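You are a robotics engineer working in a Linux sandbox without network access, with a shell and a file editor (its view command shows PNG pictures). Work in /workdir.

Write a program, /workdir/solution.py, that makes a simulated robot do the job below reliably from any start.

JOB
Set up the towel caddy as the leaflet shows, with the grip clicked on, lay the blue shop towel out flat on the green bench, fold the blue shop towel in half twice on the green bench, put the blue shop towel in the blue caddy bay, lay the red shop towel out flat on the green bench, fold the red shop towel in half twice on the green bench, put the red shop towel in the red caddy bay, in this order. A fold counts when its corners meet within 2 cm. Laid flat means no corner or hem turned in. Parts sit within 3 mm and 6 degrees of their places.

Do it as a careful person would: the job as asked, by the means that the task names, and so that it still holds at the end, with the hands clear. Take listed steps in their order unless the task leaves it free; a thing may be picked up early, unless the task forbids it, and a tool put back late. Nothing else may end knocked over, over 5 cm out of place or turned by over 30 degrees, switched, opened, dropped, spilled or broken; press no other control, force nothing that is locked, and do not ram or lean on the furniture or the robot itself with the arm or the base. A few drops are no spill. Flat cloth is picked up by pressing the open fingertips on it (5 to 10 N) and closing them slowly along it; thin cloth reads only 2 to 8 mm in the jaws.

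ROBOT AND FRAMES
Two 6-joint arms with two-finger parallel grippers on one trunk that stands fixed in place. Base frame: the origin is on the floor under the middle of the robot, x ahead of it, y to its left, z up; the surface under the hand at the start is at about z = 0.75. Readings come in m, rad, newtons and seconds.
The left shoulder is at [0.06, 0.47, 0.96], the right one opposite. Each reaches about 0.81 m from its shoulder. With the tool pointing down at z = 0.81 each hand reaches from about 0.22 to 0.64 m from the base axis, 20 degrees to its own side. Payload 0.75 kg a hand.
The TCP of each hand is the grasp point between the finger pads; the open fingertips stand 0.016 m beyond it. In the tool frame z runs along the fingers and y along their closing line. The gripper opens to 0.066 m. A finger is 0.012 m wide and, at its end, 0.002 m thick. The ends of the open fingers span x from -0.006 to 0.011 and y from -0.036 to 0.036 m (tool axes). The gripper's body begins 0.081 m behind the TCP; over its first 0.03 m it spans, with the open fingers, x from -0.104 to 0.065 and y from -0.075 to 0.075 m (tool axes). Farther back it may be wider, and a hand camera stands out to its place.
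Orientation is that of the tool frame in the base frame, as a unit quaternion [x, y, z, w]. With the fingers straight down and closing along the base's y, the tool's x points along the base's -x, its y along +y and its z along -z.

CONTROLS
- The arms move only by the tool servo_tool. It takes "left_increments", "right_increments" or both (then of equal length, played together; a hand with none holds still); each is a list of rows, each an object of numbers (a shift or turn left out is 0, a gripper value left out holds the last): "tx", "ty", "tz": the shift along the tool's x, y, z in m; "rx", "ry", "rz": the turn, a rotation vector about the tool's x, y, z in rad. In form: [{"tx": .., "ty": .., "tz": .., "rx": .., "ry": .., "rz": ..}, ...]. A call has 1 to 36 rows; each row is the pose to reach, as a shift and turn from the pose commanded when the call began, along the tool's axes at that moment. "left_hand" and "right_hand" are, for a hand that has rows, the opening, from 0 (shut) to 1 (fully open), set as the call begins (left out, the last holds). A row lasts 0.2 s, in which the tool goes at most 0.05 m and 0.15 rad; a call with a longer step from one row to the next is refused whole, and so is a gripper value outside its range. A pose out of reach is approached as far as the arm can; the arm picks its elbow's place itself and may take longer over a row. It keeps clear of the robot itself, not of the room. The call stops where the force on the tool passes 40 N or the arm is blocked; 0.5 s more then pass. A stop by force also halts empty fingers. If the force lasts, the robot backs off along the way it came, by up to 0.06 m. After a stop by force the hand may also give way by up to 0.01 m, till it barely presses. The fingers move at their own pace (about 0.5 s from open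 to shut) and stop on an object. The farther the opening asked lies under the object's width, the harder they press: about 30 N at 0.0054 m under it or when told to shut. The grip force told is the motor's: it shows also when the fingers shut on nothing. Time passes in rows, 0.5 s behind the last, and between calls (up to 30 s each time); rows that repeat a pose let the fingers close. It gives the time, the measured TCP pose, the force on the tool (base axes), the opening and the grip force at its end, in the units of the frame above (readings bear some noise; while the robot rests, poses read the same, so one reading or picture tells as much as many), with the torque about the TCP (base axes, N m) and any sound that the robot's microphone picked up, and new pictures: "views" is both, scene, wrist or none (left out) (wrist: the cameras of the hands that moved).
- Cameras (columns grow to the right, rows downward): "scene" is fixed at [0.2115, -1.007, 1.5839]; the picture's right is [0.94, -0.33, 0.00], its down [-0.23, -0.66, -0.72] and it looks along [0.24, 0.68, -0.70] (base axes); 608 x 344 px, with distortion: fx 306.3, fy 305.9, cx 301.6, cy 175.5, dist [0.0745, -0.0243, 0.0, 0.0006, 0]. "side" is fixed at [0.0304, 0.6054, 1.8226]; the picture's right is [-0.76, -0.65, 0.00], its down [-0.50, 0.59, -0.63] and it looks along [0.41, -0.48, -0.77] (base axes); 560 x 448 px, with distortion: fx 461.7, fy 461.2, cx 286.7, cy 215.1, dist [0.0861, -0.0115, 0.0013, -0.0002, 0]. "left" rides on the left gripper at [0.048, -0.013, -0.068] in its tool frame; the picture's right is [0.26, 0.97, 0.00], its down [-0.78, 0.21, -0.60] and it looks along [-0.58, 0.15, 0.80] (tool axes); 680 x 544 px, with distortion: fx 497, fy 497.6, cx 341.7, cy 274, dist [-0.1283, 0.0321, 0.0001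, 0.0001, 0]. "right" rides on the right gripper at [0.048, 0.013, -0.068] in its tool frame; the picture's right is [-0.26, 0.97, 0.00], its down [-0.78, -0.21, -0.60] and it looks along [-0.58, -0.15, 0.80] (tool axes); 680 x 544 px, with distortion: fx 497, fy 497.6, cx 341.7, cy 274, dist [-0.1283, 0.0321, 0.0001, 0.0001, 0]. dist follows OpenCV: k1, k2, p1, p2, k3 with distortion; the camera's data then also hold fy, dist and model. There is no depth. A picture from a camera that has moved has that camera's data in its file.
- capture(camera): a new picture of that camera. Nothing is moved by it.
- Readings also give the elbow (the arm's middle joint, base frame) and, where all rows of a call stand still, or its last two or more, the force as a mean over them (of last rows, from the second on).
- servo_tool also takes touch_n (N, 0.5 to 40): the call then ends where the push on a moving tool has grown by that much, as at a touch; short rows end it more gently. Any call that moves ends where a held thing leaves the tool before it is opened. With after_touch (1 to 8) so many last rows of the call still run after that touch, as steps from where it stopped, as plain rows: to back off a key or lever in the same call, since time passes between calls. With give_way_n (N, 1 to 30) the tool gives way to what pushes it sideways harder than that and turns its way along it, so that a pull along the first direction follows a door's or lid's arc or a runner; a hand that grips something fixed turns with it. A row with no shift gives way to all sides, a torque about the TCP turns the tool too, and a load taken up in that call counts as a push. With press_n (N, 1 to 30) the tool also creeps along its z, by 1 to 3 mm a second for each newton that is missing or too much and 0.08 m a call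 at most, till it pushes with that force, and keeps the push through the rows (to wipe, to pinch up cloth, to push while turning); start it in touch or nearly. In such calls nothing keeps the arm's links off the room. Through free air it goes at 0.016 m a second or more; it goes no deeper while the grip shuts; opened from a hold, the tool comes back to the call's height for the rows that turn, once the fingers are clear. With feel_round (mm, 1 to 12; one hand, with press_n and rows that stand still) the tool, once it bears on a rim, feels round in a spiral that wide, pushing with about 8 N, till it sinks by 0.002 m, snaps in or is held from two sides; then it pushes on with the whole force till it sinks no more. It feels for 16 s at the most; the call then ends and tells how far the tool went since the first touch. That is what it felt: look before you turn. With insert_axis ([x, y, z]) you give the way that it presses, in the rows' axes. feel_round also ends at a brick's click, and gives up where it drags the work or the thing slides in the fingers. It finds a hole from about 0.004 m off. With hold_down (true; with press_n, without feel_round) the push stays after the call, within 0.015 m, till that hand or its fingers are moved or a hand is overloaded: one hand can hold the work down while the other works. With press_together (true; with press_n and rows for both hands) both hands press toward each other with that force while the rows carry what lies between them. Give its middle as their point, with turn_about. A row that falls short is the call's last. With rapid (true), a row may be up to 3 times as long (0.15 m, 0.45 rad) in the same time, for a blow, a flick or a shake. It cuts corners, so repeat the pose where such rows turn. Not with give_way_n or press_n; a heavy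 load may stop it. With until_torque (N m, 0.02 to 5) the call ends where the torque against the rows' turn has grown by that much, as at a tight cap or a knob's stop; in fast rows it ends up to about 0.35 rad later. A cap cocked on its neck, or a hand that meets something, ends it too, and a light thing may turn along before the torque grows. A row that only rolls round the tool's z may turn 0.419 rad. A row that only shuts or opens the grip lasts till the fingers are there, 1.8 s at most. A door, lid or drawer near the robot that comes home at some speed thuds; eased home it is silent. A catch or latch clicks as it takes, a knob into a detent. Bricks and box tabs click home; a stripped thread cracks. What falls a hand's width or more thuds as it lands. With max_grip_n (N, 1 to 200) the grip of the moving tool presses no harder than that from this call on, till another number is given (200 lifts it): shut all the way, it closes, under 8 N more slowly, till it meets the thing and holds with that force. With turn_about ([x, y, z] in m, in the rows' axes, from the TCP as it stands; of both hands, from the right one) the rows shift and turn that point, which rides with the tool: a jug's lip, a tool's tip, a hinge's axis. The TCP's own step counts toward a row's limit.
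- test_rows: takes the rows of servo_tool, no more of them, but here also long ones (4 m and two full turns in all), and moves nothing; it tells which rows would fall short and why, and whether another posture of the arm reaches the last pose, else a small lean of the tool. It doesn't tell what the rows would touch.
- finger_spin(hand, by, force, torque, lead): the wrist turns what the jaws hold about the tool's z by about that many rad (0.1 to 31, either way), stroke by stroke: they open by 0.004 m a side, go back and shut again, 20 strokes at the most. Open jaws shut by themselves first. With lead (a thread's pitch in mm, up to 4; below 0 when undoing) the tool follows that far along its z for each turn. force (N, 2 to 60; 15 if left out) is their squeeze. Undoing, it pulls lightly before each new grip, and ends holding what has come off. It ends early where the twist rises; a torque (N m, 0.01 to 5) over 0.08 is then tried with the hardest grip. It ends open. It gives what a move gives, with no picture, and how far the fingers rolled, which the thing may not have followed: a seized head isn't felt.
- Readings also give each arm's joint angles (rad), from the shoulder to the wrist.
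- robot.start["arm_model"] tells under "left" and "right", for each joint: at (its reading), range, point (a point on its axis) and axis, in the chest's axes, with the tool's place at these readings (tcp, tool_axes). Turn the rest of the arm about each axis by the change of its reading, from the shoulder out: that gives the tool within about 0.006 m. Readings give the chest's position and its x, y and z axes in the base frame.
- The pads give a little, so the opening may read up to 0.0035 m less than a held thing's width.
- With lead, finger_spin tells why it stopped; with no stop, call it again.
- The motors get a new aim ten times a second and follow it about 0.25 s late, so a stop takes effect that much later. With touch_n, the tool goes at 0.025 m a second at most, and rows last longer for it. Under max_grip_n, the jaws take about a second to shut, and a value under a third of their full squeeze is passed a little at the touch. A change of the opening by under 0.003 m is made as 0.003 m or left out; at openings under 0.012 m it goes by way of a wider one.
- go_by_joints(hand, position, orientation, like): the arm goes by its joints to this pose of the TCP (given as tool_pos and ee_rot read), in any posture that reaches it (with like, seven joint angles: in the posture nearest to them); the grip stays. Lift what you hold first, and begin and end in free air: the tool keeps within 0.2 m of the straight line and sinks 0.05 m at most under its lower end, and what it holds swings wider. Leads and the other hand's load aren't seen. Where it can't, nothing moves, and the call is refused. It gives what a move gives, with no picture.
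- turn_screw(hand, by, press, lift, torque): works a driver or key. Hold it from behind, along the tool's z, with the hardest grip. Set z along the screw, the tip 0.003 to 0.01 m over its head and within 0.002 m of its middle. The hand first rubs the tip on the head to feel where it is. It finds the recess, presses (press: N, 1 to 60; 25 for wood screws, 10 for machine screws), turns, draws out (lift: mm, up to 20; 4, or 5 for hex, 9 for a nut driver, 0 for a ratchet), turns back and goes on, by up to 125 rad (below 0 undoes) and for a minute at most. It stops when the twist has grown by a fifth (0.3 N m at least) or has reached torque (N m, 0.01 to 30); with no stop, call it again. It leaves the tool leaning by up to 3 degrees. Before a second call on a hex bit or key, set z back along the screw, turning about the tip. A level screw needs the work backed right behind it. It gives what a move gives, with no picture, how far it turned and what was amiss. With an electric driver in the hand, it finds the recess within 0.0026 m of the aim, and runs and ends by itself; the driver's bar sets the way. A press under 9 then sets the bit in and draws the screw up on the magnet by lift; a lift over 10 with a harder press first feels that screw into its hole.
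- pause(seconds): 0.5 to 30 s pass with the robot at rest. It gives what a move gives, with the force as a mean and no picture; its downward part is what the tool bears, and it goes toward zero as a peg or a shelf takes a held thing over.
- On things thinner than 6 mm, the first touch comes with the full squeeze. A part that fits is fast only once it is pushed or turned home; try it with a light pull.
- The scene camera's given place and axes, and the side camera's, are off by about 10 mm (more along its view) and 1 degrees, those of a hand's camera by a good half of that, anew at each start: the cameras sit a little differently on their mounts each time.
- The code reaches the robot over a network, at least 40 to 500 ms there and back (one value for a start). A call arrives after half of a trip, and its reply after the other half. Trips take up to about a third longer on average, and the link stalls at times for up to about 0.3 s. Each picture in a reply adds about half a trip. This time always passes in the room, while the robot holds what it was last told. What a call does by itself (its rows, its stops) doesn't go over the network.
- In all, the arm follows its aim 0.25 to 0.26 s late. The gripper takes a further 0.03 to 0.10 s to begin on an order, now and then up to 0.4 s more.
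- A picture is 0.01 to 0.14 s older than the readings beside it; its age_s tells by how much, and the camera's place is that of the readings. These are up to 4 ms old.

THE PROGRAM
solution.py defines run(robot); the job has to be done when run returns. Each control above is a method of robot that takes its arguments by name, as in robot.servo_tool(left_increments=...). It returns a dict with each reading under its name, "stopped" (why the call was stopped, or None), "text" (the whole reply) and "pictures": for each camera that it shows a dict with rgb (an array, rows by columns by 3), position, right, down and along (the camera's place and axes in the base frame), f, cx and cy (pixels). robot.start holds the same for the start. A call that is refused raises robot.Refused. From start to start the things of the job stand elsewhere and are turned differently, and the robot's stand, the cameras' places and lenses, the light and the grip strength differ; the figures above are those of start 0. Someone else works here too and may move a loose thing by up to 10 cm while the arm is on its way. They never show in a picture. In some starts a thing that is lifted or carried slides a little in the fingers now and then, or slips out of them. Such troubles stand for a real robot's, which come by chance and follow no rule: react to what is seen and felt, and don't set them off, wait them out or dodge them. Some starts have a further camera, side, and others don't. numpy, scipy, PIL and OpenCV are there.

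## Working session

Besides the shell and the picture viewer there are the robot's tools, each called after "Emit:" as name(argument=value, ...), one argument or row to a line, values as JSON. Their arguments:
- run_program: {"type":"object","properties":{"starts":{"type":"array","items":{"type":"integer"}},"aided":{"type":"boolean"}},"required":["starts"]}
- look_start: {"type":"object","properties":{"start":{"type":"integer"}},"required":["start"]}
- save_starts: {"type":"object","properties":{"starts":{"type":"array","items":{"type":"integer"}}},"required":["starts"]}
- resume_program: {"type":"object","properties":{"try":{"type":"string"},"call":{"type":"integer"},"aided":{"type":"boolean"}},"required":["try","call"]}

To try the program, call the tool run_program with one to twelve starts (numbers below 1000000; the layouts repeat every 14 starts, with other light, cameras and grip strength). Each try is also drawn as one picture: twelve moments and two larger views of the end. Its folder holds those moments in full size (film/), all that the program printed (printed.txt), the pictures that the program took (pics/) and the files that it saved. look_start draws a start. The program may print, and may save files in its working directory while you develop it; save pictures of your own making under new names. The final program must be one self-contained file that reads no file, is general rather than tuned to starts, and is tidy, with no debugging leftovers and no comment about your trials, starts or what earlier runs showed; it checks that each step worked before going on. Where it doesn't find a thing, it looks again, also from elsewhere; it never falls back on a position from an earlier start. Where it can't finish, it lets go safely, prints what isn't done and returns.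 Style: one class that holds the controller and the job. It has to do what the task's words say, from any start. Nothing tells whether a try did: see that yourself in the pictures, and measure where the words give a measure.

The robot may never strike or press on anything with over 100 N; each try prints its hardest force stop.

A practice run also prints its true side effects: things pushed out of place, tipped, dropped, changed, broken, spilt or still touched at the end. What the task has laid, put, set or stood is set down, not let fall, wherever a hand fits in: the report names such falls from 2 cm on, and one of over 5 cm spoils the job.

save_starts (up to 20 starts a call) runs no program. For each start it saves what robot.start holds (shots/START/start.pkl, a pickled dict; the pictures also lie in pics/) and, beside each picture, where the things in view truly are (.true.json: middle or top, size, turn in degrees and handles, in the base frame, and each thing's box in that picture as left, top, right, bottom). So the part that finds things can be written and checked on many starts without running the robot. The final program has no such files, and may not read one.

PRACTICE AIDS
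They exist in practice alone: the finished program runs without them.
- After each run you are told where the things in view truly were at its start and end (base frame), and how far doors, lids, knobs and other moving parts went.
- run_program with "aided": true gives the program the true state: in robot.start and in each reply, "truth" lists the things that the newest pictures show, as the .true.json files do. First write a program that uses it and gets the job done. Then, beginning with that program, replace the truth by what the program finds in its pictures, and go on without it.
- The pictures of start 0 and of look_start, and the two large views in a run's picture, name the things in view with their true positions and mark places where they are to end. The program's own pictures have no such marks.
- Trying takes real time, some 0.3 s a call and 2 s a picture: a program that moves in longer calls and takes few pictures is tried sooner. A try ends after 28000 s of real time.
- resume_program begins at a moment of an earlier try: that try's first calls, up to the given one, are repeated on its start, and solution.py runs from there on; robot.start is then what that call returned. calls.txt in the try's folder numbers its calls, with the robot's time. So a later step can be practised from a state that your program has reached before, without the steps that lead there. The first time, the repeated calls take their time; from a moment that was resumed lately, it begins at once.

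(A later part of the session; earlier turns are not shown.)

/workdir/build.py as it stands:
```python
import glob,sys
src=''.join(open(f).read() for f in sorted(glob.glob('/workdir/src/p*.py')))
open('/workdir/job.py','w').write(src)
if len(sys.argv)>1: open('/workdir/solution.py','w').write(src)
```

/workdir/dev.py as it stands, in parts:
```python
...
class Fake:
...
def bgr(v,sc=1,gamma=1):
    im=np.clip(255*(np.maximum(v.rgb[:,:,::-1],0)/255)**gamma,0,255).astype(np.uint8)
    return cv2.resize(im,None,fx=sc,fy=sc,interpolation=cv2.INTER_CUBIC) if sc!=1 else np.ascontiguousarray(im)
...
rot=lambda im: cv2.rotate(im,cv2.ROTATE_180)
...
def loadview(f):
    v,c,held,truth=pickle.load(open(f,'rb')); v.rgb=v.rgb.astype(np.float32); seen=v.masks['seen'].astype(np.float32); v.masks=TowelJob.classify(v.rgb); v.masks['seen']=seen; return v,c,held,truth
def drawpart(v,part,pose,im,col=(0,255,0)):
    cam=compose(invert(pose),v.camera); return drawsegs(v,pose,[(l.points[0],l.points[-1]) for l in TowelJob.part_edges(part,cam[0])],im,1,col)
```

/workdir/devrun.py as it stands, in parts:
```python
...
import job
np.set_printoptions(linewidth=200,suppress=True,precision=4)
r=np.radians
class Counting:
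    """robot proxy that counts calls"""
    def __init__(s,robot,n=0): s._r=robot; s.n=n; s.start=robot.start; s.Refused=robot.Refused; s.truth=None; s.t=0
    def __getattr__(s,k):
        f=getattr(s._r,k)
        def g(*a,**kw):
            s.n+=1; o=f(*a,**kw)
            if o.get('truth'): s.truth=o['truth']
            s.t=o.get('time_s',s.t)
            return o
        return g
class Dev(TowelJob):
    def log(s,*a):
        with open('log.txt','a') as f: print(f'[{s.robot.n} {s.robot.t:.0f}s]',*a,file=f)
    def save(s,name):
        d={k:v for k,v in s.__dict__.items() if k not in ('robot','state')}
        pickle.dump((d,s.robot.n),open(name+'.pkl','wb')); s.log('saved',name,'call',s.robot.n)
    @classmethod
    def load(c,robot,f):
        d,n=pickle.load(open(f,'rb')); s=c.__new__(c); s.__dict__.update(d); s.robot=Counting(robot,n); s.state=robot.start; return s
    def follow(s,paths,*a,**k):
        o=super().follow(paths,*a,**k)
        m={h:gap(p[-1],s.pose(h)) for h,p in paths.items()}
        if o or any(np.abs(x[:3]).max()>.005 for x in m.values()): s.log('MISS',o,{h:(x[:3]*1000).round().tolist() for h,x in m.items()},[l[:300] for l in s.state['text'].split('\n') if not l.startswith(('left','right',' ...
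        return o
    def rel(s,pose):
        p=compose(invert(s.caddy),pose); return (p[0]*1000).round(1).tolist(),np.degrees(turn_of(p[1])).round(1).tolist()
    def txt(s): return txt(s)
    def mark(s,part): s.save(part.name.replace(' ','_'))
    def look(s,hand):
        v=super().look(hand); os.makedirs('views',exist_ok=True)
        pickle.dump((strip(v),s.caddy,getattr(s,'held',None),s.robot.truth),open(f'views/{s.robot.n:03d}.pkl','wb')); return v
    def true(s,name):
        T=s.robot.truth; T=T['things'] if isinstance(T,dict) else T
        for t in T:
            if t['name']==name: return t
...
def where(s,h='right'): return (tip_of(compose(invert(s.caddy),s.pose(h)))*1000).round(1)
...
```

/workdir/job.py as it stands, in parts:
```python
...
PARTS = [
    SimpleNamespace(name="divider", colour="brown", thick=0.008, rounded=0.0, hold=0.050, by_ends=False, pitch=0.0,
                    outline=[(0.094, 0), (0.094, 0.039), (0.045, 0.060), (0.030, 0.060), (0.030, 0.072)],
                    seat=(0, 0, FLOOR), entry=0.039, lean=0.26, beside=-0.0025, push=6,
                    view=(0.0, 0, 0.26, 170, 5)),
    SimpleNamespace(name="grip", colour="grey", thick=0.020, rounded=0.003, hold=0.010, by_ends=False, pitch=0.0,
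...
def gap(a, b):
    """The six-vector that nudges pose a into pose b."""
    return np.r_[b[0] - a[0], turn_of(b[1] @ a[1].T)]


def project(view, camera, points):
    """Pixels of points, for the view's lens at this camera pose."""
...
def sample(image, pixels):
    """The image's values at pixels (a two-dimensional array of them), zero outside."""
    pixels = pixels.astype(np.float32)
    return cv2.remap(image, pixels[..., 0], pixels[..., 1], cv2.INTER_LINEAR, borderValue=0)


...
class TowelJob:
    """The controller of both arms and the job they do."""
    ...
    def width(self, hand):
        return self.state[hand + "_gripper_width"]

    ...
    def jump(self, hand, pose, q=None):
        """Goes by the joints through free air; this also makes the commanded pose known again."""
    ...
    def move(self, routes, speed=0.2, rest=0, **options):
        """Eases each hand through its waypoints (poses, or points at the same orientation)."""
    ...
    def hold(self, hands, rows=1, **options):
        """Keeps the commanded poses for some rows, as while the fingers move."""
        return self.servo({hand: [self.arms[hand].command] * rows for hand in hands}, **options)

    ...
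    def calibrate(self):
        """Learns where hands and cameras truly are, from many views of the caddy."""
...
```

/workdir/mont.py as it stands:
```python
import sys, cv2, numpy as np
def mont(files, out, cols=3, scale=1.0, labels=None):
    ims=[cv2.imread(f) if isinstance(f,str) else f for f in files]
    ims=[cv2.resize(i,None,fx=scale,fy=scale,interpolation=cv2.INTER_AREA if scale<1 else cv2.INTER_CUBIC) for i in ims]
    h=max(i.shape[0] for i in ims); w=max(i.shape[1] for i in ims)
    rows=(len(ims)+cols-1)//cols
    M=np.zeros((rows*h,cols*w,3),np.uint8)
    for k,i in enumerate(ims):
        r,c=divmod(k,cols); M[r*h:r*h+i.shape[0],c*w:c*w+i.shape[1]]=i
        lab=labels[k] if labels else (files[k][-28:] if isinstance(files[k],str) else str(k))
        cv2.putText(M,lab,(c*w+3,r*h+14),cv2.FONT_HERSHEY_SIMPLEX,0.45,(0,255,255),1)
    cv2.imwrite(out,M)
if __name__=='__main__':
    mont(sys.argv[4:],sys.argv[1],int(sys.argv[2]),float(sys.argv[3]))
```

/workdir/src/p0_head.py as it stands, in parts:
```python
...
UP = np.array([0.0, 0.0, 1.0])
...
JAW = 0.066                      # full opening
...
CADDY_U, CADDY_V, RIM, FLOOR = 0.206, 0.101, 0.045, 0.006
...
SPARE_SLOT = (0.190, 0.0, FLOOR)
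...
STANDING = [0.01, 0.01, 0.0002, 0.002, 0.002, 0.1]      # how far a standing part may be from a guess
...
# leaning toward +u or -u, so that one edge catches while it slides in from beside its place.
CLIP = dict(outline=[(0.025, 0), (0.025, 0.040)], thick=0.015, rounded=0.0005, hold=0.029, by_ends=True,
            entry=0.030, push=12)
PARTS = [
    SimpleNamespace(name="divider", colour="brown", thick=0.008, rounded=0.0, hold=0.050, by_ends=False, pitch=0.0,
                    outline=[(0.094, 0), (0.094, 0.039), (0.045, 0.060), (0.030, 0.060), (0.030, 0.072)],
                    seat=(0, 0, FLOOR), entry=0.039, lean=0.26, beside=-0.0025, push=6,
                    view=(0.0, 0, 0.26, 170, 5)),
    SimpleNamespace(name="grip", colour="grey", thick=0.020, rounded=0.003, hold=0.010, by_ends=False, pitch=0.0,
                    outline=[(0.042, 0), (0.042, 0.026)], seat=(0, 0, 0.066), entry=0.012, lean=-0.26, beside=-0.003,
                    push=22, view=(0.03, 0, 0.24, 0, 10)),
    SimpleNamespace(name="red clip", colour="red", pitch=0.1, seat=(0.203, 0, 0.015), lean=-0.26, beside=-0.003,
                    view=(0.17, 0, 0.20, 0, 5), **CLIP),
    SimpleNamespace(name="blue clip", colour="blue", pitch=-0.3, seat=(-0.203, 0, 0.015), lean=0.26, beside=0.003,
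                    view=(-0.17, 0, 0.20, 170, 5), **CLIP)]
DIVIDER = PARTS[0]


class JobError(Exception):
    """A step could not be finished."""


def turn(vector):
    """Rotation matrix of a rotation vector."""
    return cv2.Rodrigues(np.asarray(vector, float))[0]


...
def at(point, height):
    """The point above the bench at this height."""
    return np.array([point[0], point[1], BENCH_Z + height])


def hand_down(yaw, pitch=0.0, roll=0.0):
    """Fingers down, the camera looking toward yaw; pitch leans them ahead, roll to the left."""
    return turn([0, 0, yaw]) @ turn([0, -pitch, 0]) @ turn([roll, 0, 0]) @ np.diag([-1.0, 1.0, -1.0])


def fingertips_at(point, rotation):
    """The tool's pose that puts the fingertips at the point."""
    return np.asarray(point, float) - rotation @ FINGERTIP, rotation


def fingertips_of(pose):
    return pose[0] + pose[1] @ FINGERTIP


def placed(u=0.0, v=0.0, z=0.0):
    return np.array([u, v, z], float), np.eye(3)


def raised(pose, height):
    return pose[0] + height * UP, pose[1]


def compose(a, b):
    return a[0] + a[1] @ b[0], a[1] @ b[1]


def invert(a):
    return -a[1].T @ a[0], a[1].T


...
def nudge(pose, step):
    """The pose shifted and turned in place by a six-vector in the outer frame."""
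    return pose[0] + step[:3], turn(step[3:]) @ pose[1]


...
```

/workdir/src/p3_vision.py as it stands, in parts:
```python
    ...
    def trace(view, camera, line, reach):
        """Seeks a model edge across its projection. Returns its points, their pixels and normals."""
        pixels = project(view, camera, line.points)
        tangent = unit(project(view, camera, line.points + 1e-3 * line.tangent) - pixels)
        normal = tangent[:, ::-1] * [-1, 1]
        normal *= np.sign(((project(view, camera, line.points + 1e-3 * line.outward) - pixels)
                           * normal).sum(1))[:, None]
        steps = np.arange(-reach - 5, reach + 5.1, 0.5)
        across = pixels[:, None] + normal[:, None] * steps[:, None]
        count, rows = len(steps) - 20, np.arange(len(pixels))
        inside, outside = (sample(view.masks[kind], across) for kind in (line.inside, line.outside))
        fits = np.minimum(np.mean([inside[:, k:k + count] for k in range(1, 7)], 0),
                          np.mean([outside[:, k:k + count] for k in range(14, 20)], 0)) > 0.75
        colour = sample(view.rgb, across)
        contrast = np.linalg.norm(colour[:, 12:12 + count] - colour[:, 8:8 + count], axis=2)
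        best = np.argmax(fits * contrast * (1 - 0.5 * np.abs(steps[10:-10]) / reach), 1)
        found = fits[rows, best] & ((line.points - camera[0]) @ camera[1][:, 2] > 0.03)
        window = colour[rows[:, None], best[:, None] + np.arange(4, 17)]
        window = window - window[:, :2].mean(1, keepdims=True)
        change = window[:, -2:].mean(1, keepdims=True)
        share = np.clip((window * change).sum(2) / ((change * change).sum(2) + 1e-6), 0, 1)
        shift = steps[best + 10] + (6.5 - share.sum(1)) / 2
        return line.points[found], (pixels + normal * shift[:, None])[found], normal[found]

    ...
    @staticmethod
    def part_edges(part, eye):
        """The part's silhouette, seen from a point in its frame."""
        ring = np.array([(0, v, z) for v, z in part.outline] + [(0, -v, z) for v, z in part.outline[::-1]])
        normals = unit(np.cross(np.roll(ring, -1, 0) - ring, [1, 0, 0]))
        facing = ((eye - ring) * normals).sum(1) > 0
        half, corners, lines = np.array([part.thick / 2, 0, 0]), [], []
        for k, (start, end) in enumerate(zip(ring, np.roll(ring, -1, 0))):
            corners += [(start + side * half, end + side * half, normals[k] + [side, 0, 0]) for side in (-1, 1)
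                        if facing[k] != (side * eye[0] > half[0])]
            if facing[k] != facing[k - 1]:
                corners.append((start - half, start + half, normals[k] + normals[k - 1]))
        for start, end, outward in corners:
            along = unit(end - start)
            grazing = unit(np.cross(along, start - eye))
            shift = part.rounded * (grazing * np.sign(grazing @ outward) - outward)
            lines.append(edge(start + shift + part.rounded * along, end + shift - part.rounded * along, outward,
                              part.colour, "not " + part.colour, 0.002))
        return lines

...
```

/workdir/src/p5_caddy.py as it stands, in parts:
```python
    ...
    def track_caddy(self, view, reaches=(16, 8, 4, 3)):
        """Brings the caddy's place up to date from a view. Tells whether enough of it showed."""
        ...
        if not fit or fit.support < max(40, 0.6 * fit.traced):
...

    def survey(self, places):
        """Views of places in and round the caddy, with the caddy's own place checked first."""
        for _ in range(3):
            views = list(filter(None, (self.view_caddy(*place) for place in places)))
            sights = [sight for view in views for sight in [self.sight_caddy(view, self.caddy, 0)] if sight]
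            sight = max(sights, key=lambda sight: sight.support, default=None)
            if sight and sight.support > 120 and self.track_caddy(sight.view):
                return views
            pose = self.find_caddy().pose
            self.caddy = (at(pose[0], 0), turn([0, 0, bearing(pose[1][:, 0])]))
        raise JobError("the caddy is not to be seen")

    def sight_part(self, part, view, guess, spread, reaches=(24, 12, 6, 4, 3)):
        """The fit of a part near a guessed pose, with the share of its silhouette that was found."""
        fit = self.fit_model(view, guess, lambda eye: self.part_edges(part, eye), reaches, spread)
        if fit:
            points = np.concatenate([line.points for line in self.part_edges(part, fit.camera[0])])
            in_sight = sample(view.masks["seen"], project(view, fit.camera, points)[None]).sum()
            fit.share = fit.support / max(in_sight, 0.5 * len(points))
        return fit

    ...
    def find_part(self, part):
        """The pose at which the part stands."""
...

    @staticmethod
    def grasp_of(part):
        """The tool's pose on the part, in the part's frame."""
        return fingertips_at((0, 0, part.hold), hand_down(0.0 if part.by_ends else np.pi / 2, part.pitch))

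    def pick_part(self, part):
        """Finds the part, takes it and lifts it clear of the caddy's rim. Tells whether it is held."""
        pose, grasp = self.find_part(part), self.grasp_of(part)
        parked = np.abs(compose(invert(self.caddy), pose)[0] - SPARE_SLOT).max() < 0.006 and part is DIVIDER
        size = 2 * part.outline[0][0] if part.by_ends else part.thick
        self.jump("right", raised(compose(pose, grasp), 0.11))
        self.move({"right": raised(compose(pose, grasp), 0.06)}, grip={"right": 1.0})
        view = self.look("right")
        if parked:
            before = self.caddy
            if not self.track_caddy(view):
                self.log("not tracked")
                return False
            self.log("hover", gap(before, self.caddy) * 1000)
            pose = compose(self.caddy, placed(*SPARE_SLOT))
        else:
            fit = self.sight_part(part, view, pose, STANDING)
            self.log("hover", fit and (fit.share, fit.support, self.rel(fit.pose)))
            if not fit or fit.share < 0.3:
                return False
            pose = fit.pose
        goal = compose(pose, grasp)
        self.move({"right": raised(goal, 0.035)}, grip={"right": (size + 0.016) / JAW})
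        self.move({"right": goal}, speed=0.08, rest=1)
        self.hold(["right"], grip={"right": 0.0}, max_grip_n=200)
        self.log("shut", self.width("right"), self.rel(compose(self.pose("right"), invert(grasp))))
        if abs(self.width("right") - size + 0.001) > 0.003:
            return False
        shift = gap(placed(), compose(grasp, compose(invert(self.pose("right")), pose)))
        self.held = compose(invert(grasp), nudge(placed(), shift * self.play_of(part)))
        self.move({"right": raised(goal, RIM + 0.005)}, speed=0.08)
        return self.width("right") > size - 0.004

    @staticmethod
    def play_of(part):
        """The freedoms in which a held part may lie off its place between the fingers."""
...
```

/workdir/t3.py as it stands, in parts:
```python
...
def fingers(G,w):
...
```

```bash
cd /workdir; cat runs/024_start0/log.txt | sed 's/np.float..//g' | cut -c1-300
```

```text
[43 76s] divider find [0.17, None, 0.06, None, 0.08, None, 0.67, None] ([191.0, 0.9, 5.8], [0.1, -0.2, 0.2])
[46 81s] hover [ 0.2857 -0.5673  0.      0.      0.      2.4955]
[49 86s] shut 0.007 ([189.7, -1.0, 5.7], [-0.1, -0.1, 0.2])
[52 90s] held (0.15267175572519084, 20, 20, array([-0.0008, -0.0231,  0.7072, 31.9284,  0.0206, -0.0476])) False [0. 0. 0. 0. 0. 0.]
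[54 98s] MISS None {'right': [-1.0, -0.0, -5.0]} []
[54 98s] entered None -5.233544468695062 [8.9, 2.9, 1.8]
[56 101s] press 6 None -0.02084402405655439 [1.9, 0.4, 21.4] []
[62 109s] seated divider ((0.2519685), 64, array([ 0.1167,  2.2612, -7.0869,  4.6756,  1.8596,  0.218 ]))
[62 109s] saved divider call 62
[66 115s] grip find [1.0, 0.65, None, 0.42, None, 0.21] ([50.5, -0.1, 6.0], [0.0, -0.0, 0.0])
[69 120s] hover ((1.0), 79, ([50.3, 0.6, 5.8], [-0.0, -0.1, -0.0]))
[72 124s] shut 0.0192 ([49.7, 1.5, 3.7], [-0.1, -0.2, -0.2])
[75 128s] held (1.0, 56, 58, array([-0.1189, -1.1669,  0.4729, -8.8532, -0.0063, -0.0869])) True [0.3113 0.4977 0.     0.     0.     1.1905]
[77 136s] entered None -1.7917401199513128 [-8.1, -1.2, 4.4]
[79 139s] press 4 None 0.8070206795657286 [1.0, 0.3, 15.7] []
[80 140s] press 10 None 0.6221177017985413 [-3.1, 0.6, 22.9] []
[81 142s] press 16 None -0.5881545935958465 [1.4, -0.7, 33.9] ['heard: snap']
[82 143s] press 22 None -0.48710769835225154 [-7.3, -1.0, 35.3] []
[88 152s] seated grip ((0.9910714), 111, array([ 0.9549,  0.4611,  0.2225, -2.2854,  0.0417,  0.3716]))
[88 152s] saved grip call 88
[92 157s] red clip find [0.81, 0.97, 0.48, 0.28, 0.49, 0.32] ([-41.8, -0.1, 5.9], [-0.0, -0.1, 0.3])
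[95 161s] hover ((0.98517674), 81, ([-41.7, 0.1, 5.7], [-0.0, -0.1, 0.2]))
[98 166s] shut 0.049 ([-42.9, -0.4, 4.9], [-0.2, 0.0, 0.1])
[101 172s] held ((1.0975908), 84, 90, array([-0.5815,  0.0017, -2.1879, -0.416 , 12.1233, -0.0557])) False [0. 0. 0. 0. 0. 0.]
[103 179s] MISS None {'right': [-4.0, -1.0, -10.0]} []
[103 179s] entered None -9.709749002452583 [8.0, 1.6, 3.5]
[104 182s] notch 2.3618084199128475 [17.3, 4.1, 11.9]
[109 190s] press 6 None 2.9190663691492924 [7.7, 1.1, 21.4] []
[110 192s] press 12 None 2.820359498149183 [-17.5, -3.5, 23.6] []
[114 197s] seated red clip ((0.98), 98, array([   0.1659,   -7.2768,    4.5816, -165.811 ,   -1.0388,    0.6474]))
[114 197s] saved red_clip call 114
[118 201s] blue clip find [None, 0.71, None, 0.3, None, 0.37] ([-138.2, -1.5, 6.0], [-0.0, 0.0, 0.3])
[121 205s] hover ((0.76), 76, ([-137.5, -0.1, 6.0], [-0.0, -0.1, -0.0]))
[124 210s] shut 0.049 ([-139.1, -0.3, 3.8], [0.0, 0.0, 0.2])
[127 214s] held ((0.74390244), 61, 69, array([  0.0548,  -0.0377,   1.0171,   0.2075, -42.0466,  -0.4458])) True [ 0.3334 -0.184   0.      0.      0.     -0.4932]
[129 221s] entered None -1.1963103085016469 [2.2, -0.6, 7.2]
[130 225s] notch 2.765983363406055 [1.0, -1.5, 29.0]
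[135 233s] press 6 None 3.5874917319446142 [1.9, -3.9, 39.1] []
[136 234s] press 12 None 3.8968333004150146 [-1.4, -1.4, 3.3] []
[137 236s] MISS None {'right': [6.0, 0.0, 9.0]} []
[140 241s] seated blue clip ((0.27), 27, array([  0.2628,   2.0684, -11.3105, -19.1599,   0.8673,   0.0899]))
[140 241s] saved blue_clip call 140
```

```bash
cd /workdir; tail -8 runs/024_start0/calls.txt | cut -c1-250; cat > t1.py <<'EOF'
from dev import *
s=TowelJob(Fake(0)); I=[]
for n,k in ((62,0),(88,1),(114,2),(140,3),(52,0),(101,2),(127,3),(46,0)):
    v,c,held,truth=loadview(f'runs/024_start0/views/{n:03d}.pkl'); part=PARTS[k]
    im=bgr(v,1,.7); m=v.masks[part.colour]>.5; im[m&~ndimage.binary_erosion(m)]=(0,255,255)
    drawpart(v,part,compose(c,placed(*part.seat)),im,(255,0,255)); I.append(rot(im))
mont(I,'v/a.png',4,.58)
EOF
python3 t1.py
```

```text
133 229.4 s servo_tool
134 231.0 s servo_tool
135 232.6 s servo_tool
136 234.5 s servo_tool
137 235.9 s servo_tool
138 237.6 s servo_tool
139 241.0 s go_by_joints
140 241.4 s capture
```

View /workdir/v/a.png

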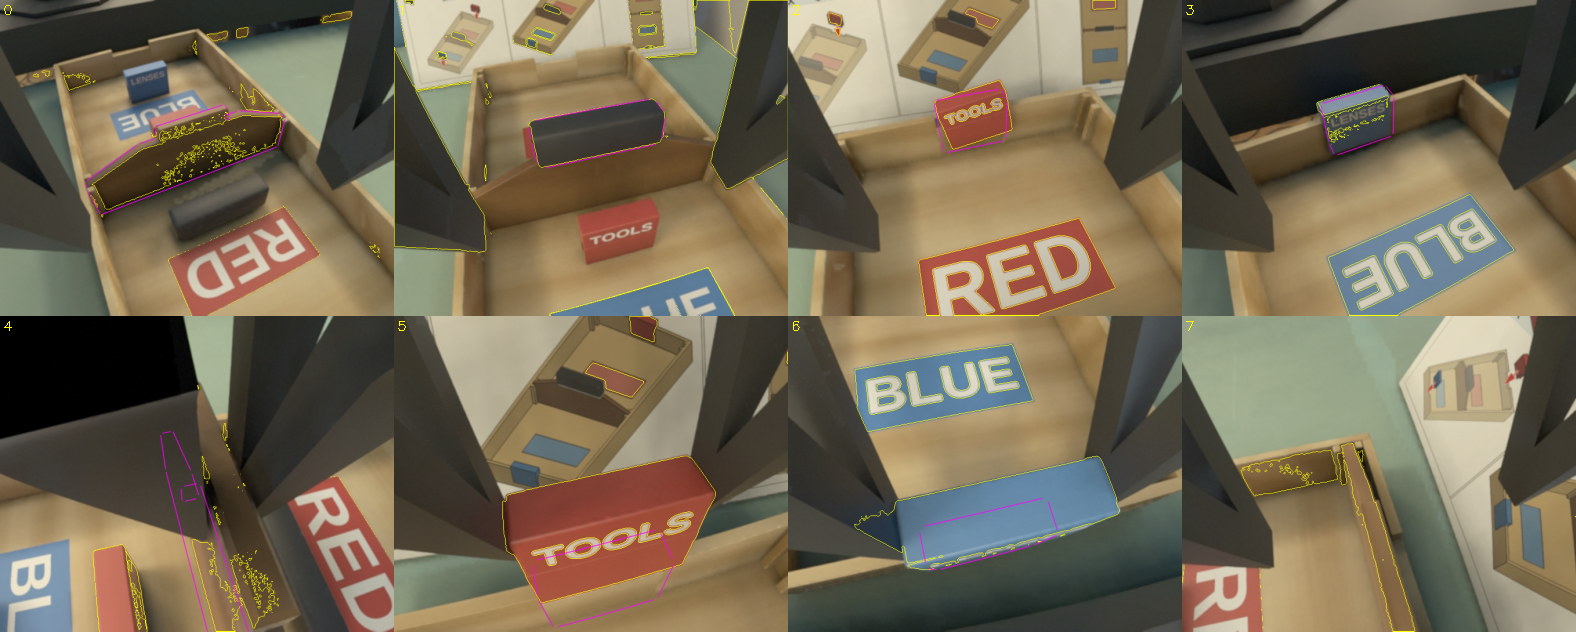

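```bash
cd /workdir; python3 - <<'EOF'
p='devrun.py'; s=open(p).read()
s=s.replace("not l.startswith(('left','right','chest','time_s','stops so'))","not l.startswith(SKIP)")
s=s.replace("class Counting:","SKIP=('left_','right_','chest','time_s','stops so','left joints allow','right joints allow')\nclass Counting:")
s=s.replace("            s.t=o.get('time_s',s.t)\n","""            s.t=o.get('time_s',s.t)
            odd=[l[:400] for l in o.get('text','').split('\\n') if l and not l.startswith(SKIP)]
            if odd and k not in ('capture','test_rows'): print(f'[{s.n}] TEXT',odd,file=open('log.txt','a'))
""")
s=s.replace(",[l[:300] for l in s.state['text'].split('\\n') if not l.startswith(SKIP)])",")")
s=s.replace("np.set_printoptions(linewidth=200,suppress=True,precision=4)","np.set_printoptions(linewidth=200,suppress=True,precision=4,legacy='1.25')")
s=s.replace("""        with open('log.txt','a') as f: print(f'[{s.robot.n} {s.robot.t:.0f}s]',*a,file=f)""","""        with open('log.txt','a') as f: print(f'[{s.robot.n} {s.robot.t:.0f}s]',*map(tidy,a),file=f)""")
s=s.replace("class Dev(TowelJob):","""def tidy(x):
    if isinstance(x,np.ndarray): return tidy(x.tolist())
    if isinstance(x,(list,tuple)): return [tidy(y) for y in x]
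    if isinstance(x,dict): return {k:tidy(y) for k,y in x.items()}
    if isinstance(x,(float,np.floating)): return float(f'{x:.3g}') if abs(x)<1 and abs(x)>=5e-4 else round(float(x),1)
    return x
class Dev(TowelJob):""")
open(p,'w').write(s)

p='src/p3_vision.py'; s=open(p).read()
s=s.replace('''        inside, outside = (sample(view.masks[kind], across) for kind in (line.inside, line.outside))
        fits = np.minimum(np.mean([inside[:, k:k + count] for k in range(1, 7)], 0),
                          np.mean([outside[:, k:k + count] for k in range(14, 20)], 0)) > 0.75
        colour = sample(view.rgb, across)
        contrast = np.linalg.norm(colour[:, 12:12 + count] - colour[:, 8:8 + count], axis=2)
''','''        inside, outside = (sample(view.masks[kind], across) for kind in (line.inside, line.outside))
        colour = sample(view.rgb, across)
        contrast = np.linalg.norm(colour[:, 12:12 + count] - colour[:, 8:8 + count], axis=2)
        fits = np.minimum(np.mean([inside[:, k:k + count] for k in range(1, 7)], 0),
                          np.mean([outside[:, k:k + count] for k in range(14, 20)], 0)) > 0.75
        if line.inside == line.outside:
            fits &= contrast > 6
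''')
s=s.replace("def part_edges(part, eye):","def part_edges(part, eye, any_colour=False):")
s=s.replace('''part.colour, "not " + part.colour, 0.002))''','''*(("seen", "seen") if any_colour else (part.colour, "not " + part.colour)), 0.002))''')
open(p,'w').write(s)
p='src/p5_caddy.py'; s=open(p).read()
s=s.replace("reaches=(24, 12, 6, 4, 3)):","reaches=(24, 12, 6, 4, 3), any_colour=False):").replace("lambda eye: self.part_edges(part, eye), reaches","lambda eye: self.part_edges(part, eye, any_colour), reaches")
open(p,'w').write(s)
EOF
python3 build.py; cat > t1.py <<'EOF'
from dev import *
s=TowelJob(Fake(0)); I=[]
np.set_printoptions(precision=2)
for n,k in ((62,0),(88,0),(88,1),(114,2),(140,3),(62,1),(88,2),(62,3)):
    v,c,held,truth=loadview(f'runs/024_start0/views/{n:03d}.pkl'); part=PARTS[k]; seat=compose(c,placed(*part.seat))
    f=s.sight_part(part,v,seat,[0.0003, 0.002, 0.002, 0.05, 0.005, 0.005],(8,5,4),True)
    print(n,part.name,f and (round(float(f.share),2),f.support,f.traced,gap(placed(),compose(invert(seat),f.pose))*1000))
EOF
python3 t1.py
```

```text
62 divider (0.61, 152, 239, array([  0.08,  -0.98,  -0.79, -25.51, -17.55,  10.68]))
88 divider (0.66, 136, 165, array([ 0.39,  1.11,  0.07,  3.7 , -1.12,  3.41]))
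88 grip (1.0, 112, 112, array([ 0.14, -0.14,  0.12, -2.18, -0.62, -0.77]))
114 red clip (0.33, 33, 81, array([ -0.04,  -1.62,   3.4 , -38.98,  -0.61,   2.24]))
140 blue clip (0.9, 90, 100, array([-0.53, -2.58,  1.38, -4.77,  0.06, -1.75]))
62 grip (0.31, 35, 66, array([-0.08,  2.45,  1.85, 55.15, -0.08,  0.85]))
88 red clip (0.55, 55, 79, array([-0.07, -0.24, -2.04, -3.03, -0.3 ,  0.81]))
62 blue clip (0.33, 33, 41, array([-0.04,  0.92,  2.49,  4.58, -0.26, -0.25]))
```

```bash
cd /workdir; python3 - <<'EOF'
p='src/p5_caddy.py'; s=open(p).read()
i=s.index('    def pick_part')
s=s[:i]+'''    @staticmethod
    def play_of(part):
        """The freedoms in which a held part may lie off its place between the fingers."""
        return np.array([1, 0, 1, 0, 1, 0] if part.by_ends else [0, 1, 1, 1, 0, 0])

    def holds(self, part):
        size = 2 * part.outline[0][0] if part.by_ends else part.thick
        return abs(self.width("right") - size + 0.001) < 0.003

    def pick_part(self, part, pose, fixed):
        """Takes the part and lifts it clear of the caddy's rim. Tells whether it is held.

        fixed says that the part sits in the caddy's slots or on its wall, and so goes with the caddy.
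        """
        grasp, inside = self.grasp_of(part), compose(invert(self.caddy), pose)
        self.jump("right", raised(compose(pose, grasp), 0.12))
        self.move({"right": raised(compose(pose, grasp), 0.06)}, grip={"right": 1.0})
        view = self.look("right")
        if fixed:
            if not self.track_caddy(view) and part is DIVIDER:
                return False
            pose = compose(self.caddy, inside)
        else:
            fit = self.sight_part(part, view, pose, STANDING)
            self.log("hover", fit and (fit.share, fit.support, self.rel(fit.pose)))
            if not fit or fit.share < 0.3:
                return False
            pose = fit.pose
        goal = compose(pose, grasp)
        self.move({"right": raised(goal, 0.035)}, grip={"right": 1.0 if part.by_ends else (part.thick + 0.016) / JAW})
        self.move({"right": goal}, speed=0.08, rest=1)
        self.hold(["right"], grip={"right": 0.0}, max_grip_n=200)
        self.log("shut", self.width("right"), self.rel(compose(self.pose("right"), invert(grasp))))
        shift = gap(placed(), compose(grasp, compose(invert(self.pose("right")), pose)))
        self.held = compose(invert(grasp), nudge(placed(), shift * self.play_of(part)))
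        if self.holds(part):
            self.move({"right": raised(goal, RIM + 0.005)}, speed=0.08)
        return self.holds(part)

    def part_at(self, part, u=0.0, v=0.0, z=0.0, lean=0.0):
        """The tool's pose that has the held part this far off its seat."""
        offset = (np.add(part.seat, (u, v, z)), turn([0, lean, 0]))
        return compose(compose(self.caddy, offset), invert(self.held))

    def carry_part(self, part):
        """Brings the held part over its seat, by way of a look at the caddy and at the part in the fingers."""
        u, v, z = compose(invert(self.caddy), compose(self.pose("right"), self.held))[0] - part.seat
        crossing = u * part.seat[0] < -part.seat[0] ** 2 + 0.0001 * (part.seat[0] != 0)
        over = max(z, (0.105 if crossing else RIM + 0.012) - part.seat[2], part.entry + 0.02)
        self.move({"right": [self.part_at(part, u, v, over), self.part_at(part, part.pause, 0, over)]}, speed=0.15)
        view = self.look("right")
        spread = np.where(self.play_of(part), [0.003] * 3 + [0.08] * 3, [0.0001] * 3 + [0.001] * 3)
        fit = self.sight_part(part, view, compose(view.tool, self.held), spread, (48, 24, 12, 6, 4, 3))
        before = self.caddy
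        tracked = self.track_caddy(view)
        self.log("held", fit and (fit.share, fit.support, fit.traced, gap(placed(), compose(invert(compose(view.tool, self.held)), fit.pose)) * 1000), tracked, gap(before, self.caddy) * 1000)
        if fit and fit.share > 0.4:
            self.held = compose(invert(view.tool), fit.pose)
        self.move({"right": [self.part_at(part, z=over), self.part_at(part, part.beside, 0, part.entry + 0.012, part.lean),
                             self.part_at(part, part.beside, 0, part.entry + 0.003, part.lean)]}, speed=0.1)

    def insert_part(self, part, aside):
        """Feels the held part into its place: it sways across the caddy, slides along it and straightens up.

        Tells whether it went in.
        """
        beside, lean, first = part.beside, part.lean, part.entry - 0.0015
        second = first - part.notch
        keys = [(0, beside, 0, first + 0.004, lean, 0), (3, beside, 0, first, lean, 2)]
        keys += [(5 + 2 * k, beside, sway, first, lean, 3) for k, sway in enumerate((0.002, -0.002, 0.0013, -0.001, 0))]
        keys += [(15, beside, 0, second, lean, 3), (20, -0.7 * beside, 0, second, lean, 3),
                 (24, -0.3 * beside, 0, second - 0.003, 0, 2), (27, 0, 0, second - 0.007, 0, 1),
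                 (28, 0, 0, second - 0.007, 0, 1)]
        marks, *columns = zip(*keys)
        u, v, z, lean, push = (np.interp(np.arange(1, marks[-1] + 1), marks, column) for column in columns)
        path = [self.part_at(part, *row) for row in zip(u, v + aside, z, lean)]
        for rows in (slice(0, 15), slice(15, None)):
            stopped = self.follow({"right": path[rows]}, forces={"right": np.outer(push[rows], -UP)})
            short = self.pose("right")[0][2] - path[rows][-1][0][2]
            self.log("entered", stopped, short * 1000, self.state["right_contact_force"], self.width("right"))
            if stopped or short > (0.002 if rows.start else 0.004) or not self.holds(part):
                return False
        return True

    def press(self, force):
        """Pushes straight down with growing force, till something clicks. Tells whether it did."""
        (x, y, _), rotation = self.arms["right"].goal
        for push in range(4, force + 1, 4):
            pose = (np.array([x, y, self.pose("right")[0][2] - 0.001]), rotation)
            stopped = self.follow({"right": [pose] * 2}, forces={"right": -push * UP})
            self.log("press", push, self.rel((fingertips_of(self.pose("right")), self.caddy[1]))[0], self.state["right_contact_force"])
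            clicked = "heard" in self.state["text"]
            if stopped or clicked:
                break
        self.follow({"right": [self.pose("right")]})
        return clicked

    def push_home(self, part):
        """Pushes on the part's top with the shut fingers. Tells whether it clicked."""
        top = np.add(part.seat, (0, 0, part.outline[-1][1] + 0.004))
        pose = compose(self.caddy, fingertips_at(top, hand_down(0.0, part.pitch)))
        self.move({"right": at(self.pose("right")[0], top[2] + 0.04)})
        self.move({"right": raised(pose, 0.02)}, grip={"right": 0.0})
        self.move({"right": pose}, speed=0.06)
        return self.press(part.push)

    def fit_part(self, part):
        """Puts the held part in its place and lets go of it. Tells whether it clicked."""
        for aside in (0.0, 0.0, 0.003, -0.003, 0.006, -0.006):
            self.carry_part(part)
            if not self.holds(part):
                return False
            if self.insert_part(part, aside):
                break
            self.move({"right": self.pose("right")[0] + 0.025 * UP}, speed=0.08)
        else:
            raise JobError(f"the {part.name} does not go into its place")
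        self.move({"right": self.part_at(part, 0, aside, 0.005 if part.by_ends else 0.002)}, speed=0.05)
        clicked = not part.by_ends and self.press(part.push)
        self.hold(["right"], grip={"right": 1.0 if part.by_ends else (part.thick + 0.02) / JAW})
        return self.push_home(part) if part.by_ends else clicked

    def check_seat(self, part):
        """Looks at the part's place. Tells whether the part is there, and whether it sits right."""
        self.move({"right": at(self.pose("right")[0], 0.15)}, grip={"right": max(self.arms["right"].opening, 0.1)})
        self.hold(["right"], grip={"right": 1.0})
        view = self.survey([part.view])[0]
        seat = compose(self.caddy, placed(*part.seat))
        fit = self.sight_part(part, view, seat, [0.0003, 0.002, 0.002, 0.05, 0.005, 0.005], (8, 5, 4), True)
        (half, _), (_, height) = part.outline[-2:]
        body = [(u * part.thick, v * half, height * z) for u, z in ((0, 1), (-0.5, 0.7), (0.5, 0.7))
                for v in np.linspace(-0.7, 0.7, 9)]
        colour = sample(view.masks[part.colour], project(view, compose(invert(seat), view.camera), body)[None]).mean()
        off = gap(placed(), compose(invert(seat), fit.pose)) if fit else np.ones(6)
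        self.log("seated", part.name, colour, fit and (fit.share, fit.support), off * 1000)
        return colour > 0.25, colour > 0.25 and fit.share > 0.55 and abs(off[2]) < 0.0025 and abs(off[3]) < 0.05

    def install(self, part):
        there = False
        for _ in range(6):
            if there and part is GRIP:
                clicked = self.push_home(part)
            else:
                pose = compose(self.caddy, raised(placed(*part.seat), 0.005)) if there else self.find_part(part)
                parked = np.abs(compose(invert(self.caddy), pose)[0] - SPARE_SLOT).max() < 0.006 and part is DIVIDER
                pose = compose(self.caddy, placed(*SPARE_SLOT)) if parked else pose
                clicked = self.pick_part(part, pose, there or parked) and self.fit_part(part)
                self.hold(["right"], grip={"right": min(1.0, (self.width("right") + 0.012) / JAW)})
            there, right = self.check_seat(part)
            if clicked and there if part is GRIP else right:
                return
        raise JobError(f"the {part.name} is not in its place")

    def set_up_caddy(self):
        for part in PARTS:
            self.install(part)
            self.mark(part)

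'''
s=s.replace('''            if sight and sight.support > 120 and''','''            if sight and sight.support > 90 and''')
open(p,'w').write(s)
p='src/p0_head.py'; s=open(p).read()
i=s.index('CLIP = dict'); j=s.index('class JobError')
s=s[:i]+'''CLIP = dict(outline=[(0.025, 0), (0.025, 0.040)], thick=0.015, rounded=0.0005, hold=0.029, by_ends=True,
            entry=0.030, notch=0.008, push=12)
DIVIDER = SimpleNamespace(
    name="divider", colour="brown", outline=[(0.094, 0), (0.094, 0.039), (0.045, 0.060), (0.030, 0.060), (0.030, 0.072)],
    thick=0.008, rounded=0.0, hold=0.050, by_ends=False, pitch=0.0, seat=(0, 0, FLOOR), pause=0.05, entry=0.039,
    notch=0.0, lean=0.26, beside=-0.0025, push=4, view=(0.0, 0, 0.27, 0, 5))
GRIP = SimpleNamespace(
    name="grip", colour="grey", outline=[(0.042, 0), (0.042, 0.026)], thick=0.020, rounded=0.003, hold=0.010,
    by_ends=False, pitch=0.0, seat=(0, 0, 0.066), pause=0.0, entry=0.012, notch=0.0, lean=-0.26, beside=-0.003,
    push=28, view=(0.02, 0, 0.27, 0, 5))
PARTS = [DIVIDER, GRIP,
         SimpleNamespace(name="red clip", colour="red", pitch=0.1, seat=(0.203, 0, 0.015), pause=-0.17, lean=-0.26,
                         beside=-0.003, view=(0.15, 0, 0.22, 0, 0), **CLIP),
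         SimpleNamespace(name="blue clip", colour="blue", pitch=-0.3, seat=(-0.203, 0, 0.015), pause=0.0, lean=0.26,
                         beside=0.003, view=(-0.15, 0, 0.22, 170, 0), **CLIP)]


'''+s[j:]
open(p,'w').write(s)
EOF
python3 build.py
cat > solution.py <<'EOF'
import sys; sys.path.insert(0,'/workdir')
from devrun import *
@guarded
def run(robot):
    s=Dev(Counting(robot)); s.calibrate(); s.save('cal'); s.set_up_caddy()
EOF
cat > lg.sh <<'EOF'
#!/bin/bash
# lg.sh RUN pattern [width]
for d in /workdir/runs/$1*; do echo "== $(basename $d)"; grep -E "${2:-.}" $d/log.txt | cut -c1-${3:-220}; done
EOF
chmod +x lg.sh
```

```text
(no output)
```

Emit:
run_program(
  starts=[11,4,10],
  aided=true,
)

```text
start 11: the program ran to its end; ended at 422 s after 295 calls; force stops 0; side effects: none; picture: runs/025_start11/film.png
truly, at the start (base frame, m): towel caddy middle [0.396, -0.402, 0.772], turned -87.0 degrees; caddy divider middle [0.586, -0.394, 0.792], turned -87.0 degrees; blue name clip middle [0.258, -0.408, 0.776], turned -87.0 degrees; red name clip middle [0.354, -0.404, 0.776], turned -87.0 degrees; divider grip middle [0.446, -0.4, 0.769], turned -87.0 degrees; blue shop towel middle [0.297, 0.231, 0.768], its own corners [[0.32, 0.31, 0.751], [0.263, 0.245, 0.751], [0.245, 0.111, 0.751], [0.38, 0.222, 0.751]], 24% lying open; green bench top [0.52, -0.05, 0.75], turned -90.0 degrees; blue caddy bay top [0.296, -0.406, 0.756], turned -87.0 degrees; red shop towel middle [0.499, 0.257, 0.767], its own corners [[0.396, 0.22, 0.752], [0.456, 0.223, 0.751], [0.594, 0.3, 0.751], [0.478, 0.359, 0.751]], 28% lying open; red caddy bay top [0.49, -0.398, 0.756], turned -87.0 degrees; towel caddy leaflet middle [0.745, -0.37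, 0.883], turned -87.0 degrees
truly, at the end (base frame, m): towel caddy middle [0.399, -0.402, 0.772], turned -87.0 degrees; caddy divider middle [0.399, -0.403, 0.792], turned -87.0 degrees; blue name clip middle [0.196, -0.413, 0.785], turned -87.0 degrees; red name clip middle [0.601, -0.394, 0.785], turned -87.0 degrees; divider grip middle [0.399, -0.403, 0.829], turned -87.0 degrees; blue shop towel middle [0.297, 0.231, 0.768], its own corners [[0.32, 0.31, 0.751], [0.263, 0.245, 0.751], [0.245, 0.111, 0.751], [0.38, 0.222, 0.751]], 24% lying open; green bench top [0.52, -0.05, 0.75], turned -90.0 degrees; blue caddy bay top [0.299, -0.407, 0.756], turned -87.0 degrees; red shop towel middle [0.499, 0.257, 0.767], its own corners [[0.396, 0.22, 0.752], [0.456, 0.223, 0.751], [0.594, 0.3, 0.751], [0.478, 0.359, 0.751]], 28% lying open; red caddy bay top [0.492, -0.398, 0.756], turned -87.0 degrees; mug middle [0.39, -0.77, 0.972], turned -120.0 degrees; mug middle [0.57, -0.75, 0.972], turned -160.0 degrees; towel caddy leaflet middle [0.745, -0.37, 0.883], turned -87.0 degrees
FAILED see log

start 4: the program ran to its end; ended at 321 s after 251 calls; force stops 0; side effects: none; picture: runs/025_start4/film.png
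truly, at the start (base frame, m): towel caddy middle [0.429, -0.403, 0.772], turned -94.0 degrees; caddy divider middle [0.618, -0.418, 0.792], turned -94.0 degrees; blue name clip middle [0.291, -0.393, 0.776], turned -94.0 degrees; red name clip middle [0.387, -0.4, 0.776], turned -94.0 degrees; divider grip middle [0.479, -0.407, 0.769], turned -94.0 degrees; blue shop towel middle [0.296, 0.231, 0.768], its own corners [[0.32, 0.31, 0.751], [0.263, 0.245, 0.751], [0.245, 0.111, 0.751], [0.38, 0.222, 0.751]], 24% lying open; green bench top [0.52, -0.05, 0.75], turned -90.0 degrees; blue caddy bay top [0.329, -0.396, 0.756], turned -94.0 degrees; red shop towel middle [0.499, 0.257, 0.767], its own corners [[0.396, 0.221, 0.752], [0.456, 0.223, 0.751], [0.594, 0.3, 0.751], [0.478, 0.359, 0.751]], 28% lying open; red caddy bay top [0.523, -0.41, 0.756], turned -94.0 degrees
truly, at the end (base frame, m): towel caddy middle [0.424, -0.402, 0.772], turned -94.0 degrees; caddy divider middle [0.424, -0.403, 0.792], turned -94.0 degrees; blue name clip middle [0.221, -0.388, 0.785], turned -94.0 degrees; red name clip middle [0.626, -0.416, 0.785], turned -94.0 degrees; divider grip middle [0.424, -0.403, 0.829], turned -94.0 degrees; blue shop towel middle [0.296, 0.231, 0.768], its own corners [[0.32, 0.31, 0.751], [0.263, 0.245, 0.751], [0.245, 0.111, 0.751], [0.38, 0.222, 0.751]], 24% lying open; green bench top [0.52, -0.05, 0.75], turned -90.0 degrees; blue caddy bay top [0.324, -0.395, 0.756], turned -94.0 degrees; red shop towel middle [0.499, 0.257, 0.767], its own corners [[0.396, 0.221, 0.752], [0.456, 0.223, 0.751], [0.594, 0.3, 0.751], [0.478, 0.359, 0.751]], 28% lying open; red caddy bay top [0.518, -0.409, 0.756], turned -94.0 degrees; mug middle [0.39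, -0.77, 0.972], turned -120.0 degrees; mug middle [0.57, -0.75, 0.972], turned -160.0 degrees; towel caddy leaflet middle [0.759, -0.38, 0.883], turned -90.0 degrees
FAILED see log

start 10: the program ran to its end; ended at 315 s after 210 calls; force stops 0; side effects: none; picture: runs/025_start10/film.png
truly, at the start (base frame, m): towel caddy middle [0.415, -0.405, 0.772], turned -103.0 degrees; caddy divider middle [0.599, -0.45, 0.792], turned -103.0 degrees; blue name clip middle [0.28, -0.373, 0.776], turned -103.0 degrees; red name clip middle [0.374, -0.395, 0.776], turned -103.0 degrees; divider grip middle [0.463, -0.417, 0.769], turned -103.0 degrees; blue shop towel middle [0.296, 0.231, 0.768], its own corners [[0.32, 0.31, 0.751], [0.263, 0.245, 0.751], [0.245, 0.111, 0.751], [0.38, 0.222, 0.751]], 24% lying open; green bench top [0.52, -0.05, 0.75], turned -90.0 degrees; blue caddy bay top [0.317, -0.382, 0.756], turned -103.0 degrees; red shop towel middle [0.499, 0.257, 0.767], its own corners [[0.396, 0.221, 0.752], [0.456, 0.223, 0.751], [0.594, 0.3, 0.751], [0.478, 0.359, 0.751]], 28% lying open; red caddy bay top [0.506, -0.427, 0.756], turned -103.0 degrees; towel caddy leaflet middle [0.759, -0.38, 0.883], turned -90.0 degrees; mug middle [0.39, -0.77, 0.972], turned -120.0 degrees; mug middle [0.57, -0.75, 0.972], turned -160.0 degrees
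truly, at the end (base frame, m): towel caddy middle [0.414, -0.405, 0.772], turned -104.0 degrees; caddy divider middle [0.415, -0.404, 0.792], turned -104.0 degrees; blue name clip middle [0.216, -0.357, 0.785], turned -104.0 degrees; red name clip middle [0.612, -0.452, 0.785], turned -104.0 degrees; divider grip middle [0.415, -0.404, 0.829], turned -104.0 degrees; blue shop towel middle [0.296, 0.231, 0.768], its own corners [[0.32, 0.31, 0.751], [0.263, 0.245, 0.751], [0.245, 0.111, 0.751], [0.38, 0.222, 0.751]], 24% lying open; green bench top [0.52, -0.05, 0.75], turned -90.0 degrees; blue caddy bay top [0.317, -0.381, 0.756], turned -104.0 degrees; red shop towel middle [0.499, 0.257, 0.767], its own corners [[0.396, 0.221, 0.752], [0.456, 0.223, 0.751], [0.594, 0.3, 0.751], [0.478, 0.359, 0.751]], 28% lying open; red caddy bay top [0.505, -0.427, 0.756], turned -104.0 degrees; mug middle [0.39, -0.77, 0.972], turned -120.0 degrees; mug middle [0.57, -0.75, 0.972], turned -160.0 degrees; towel caddy leaflet middle [0.759, -0.38, 0.883], turned -90.0 degrees
```

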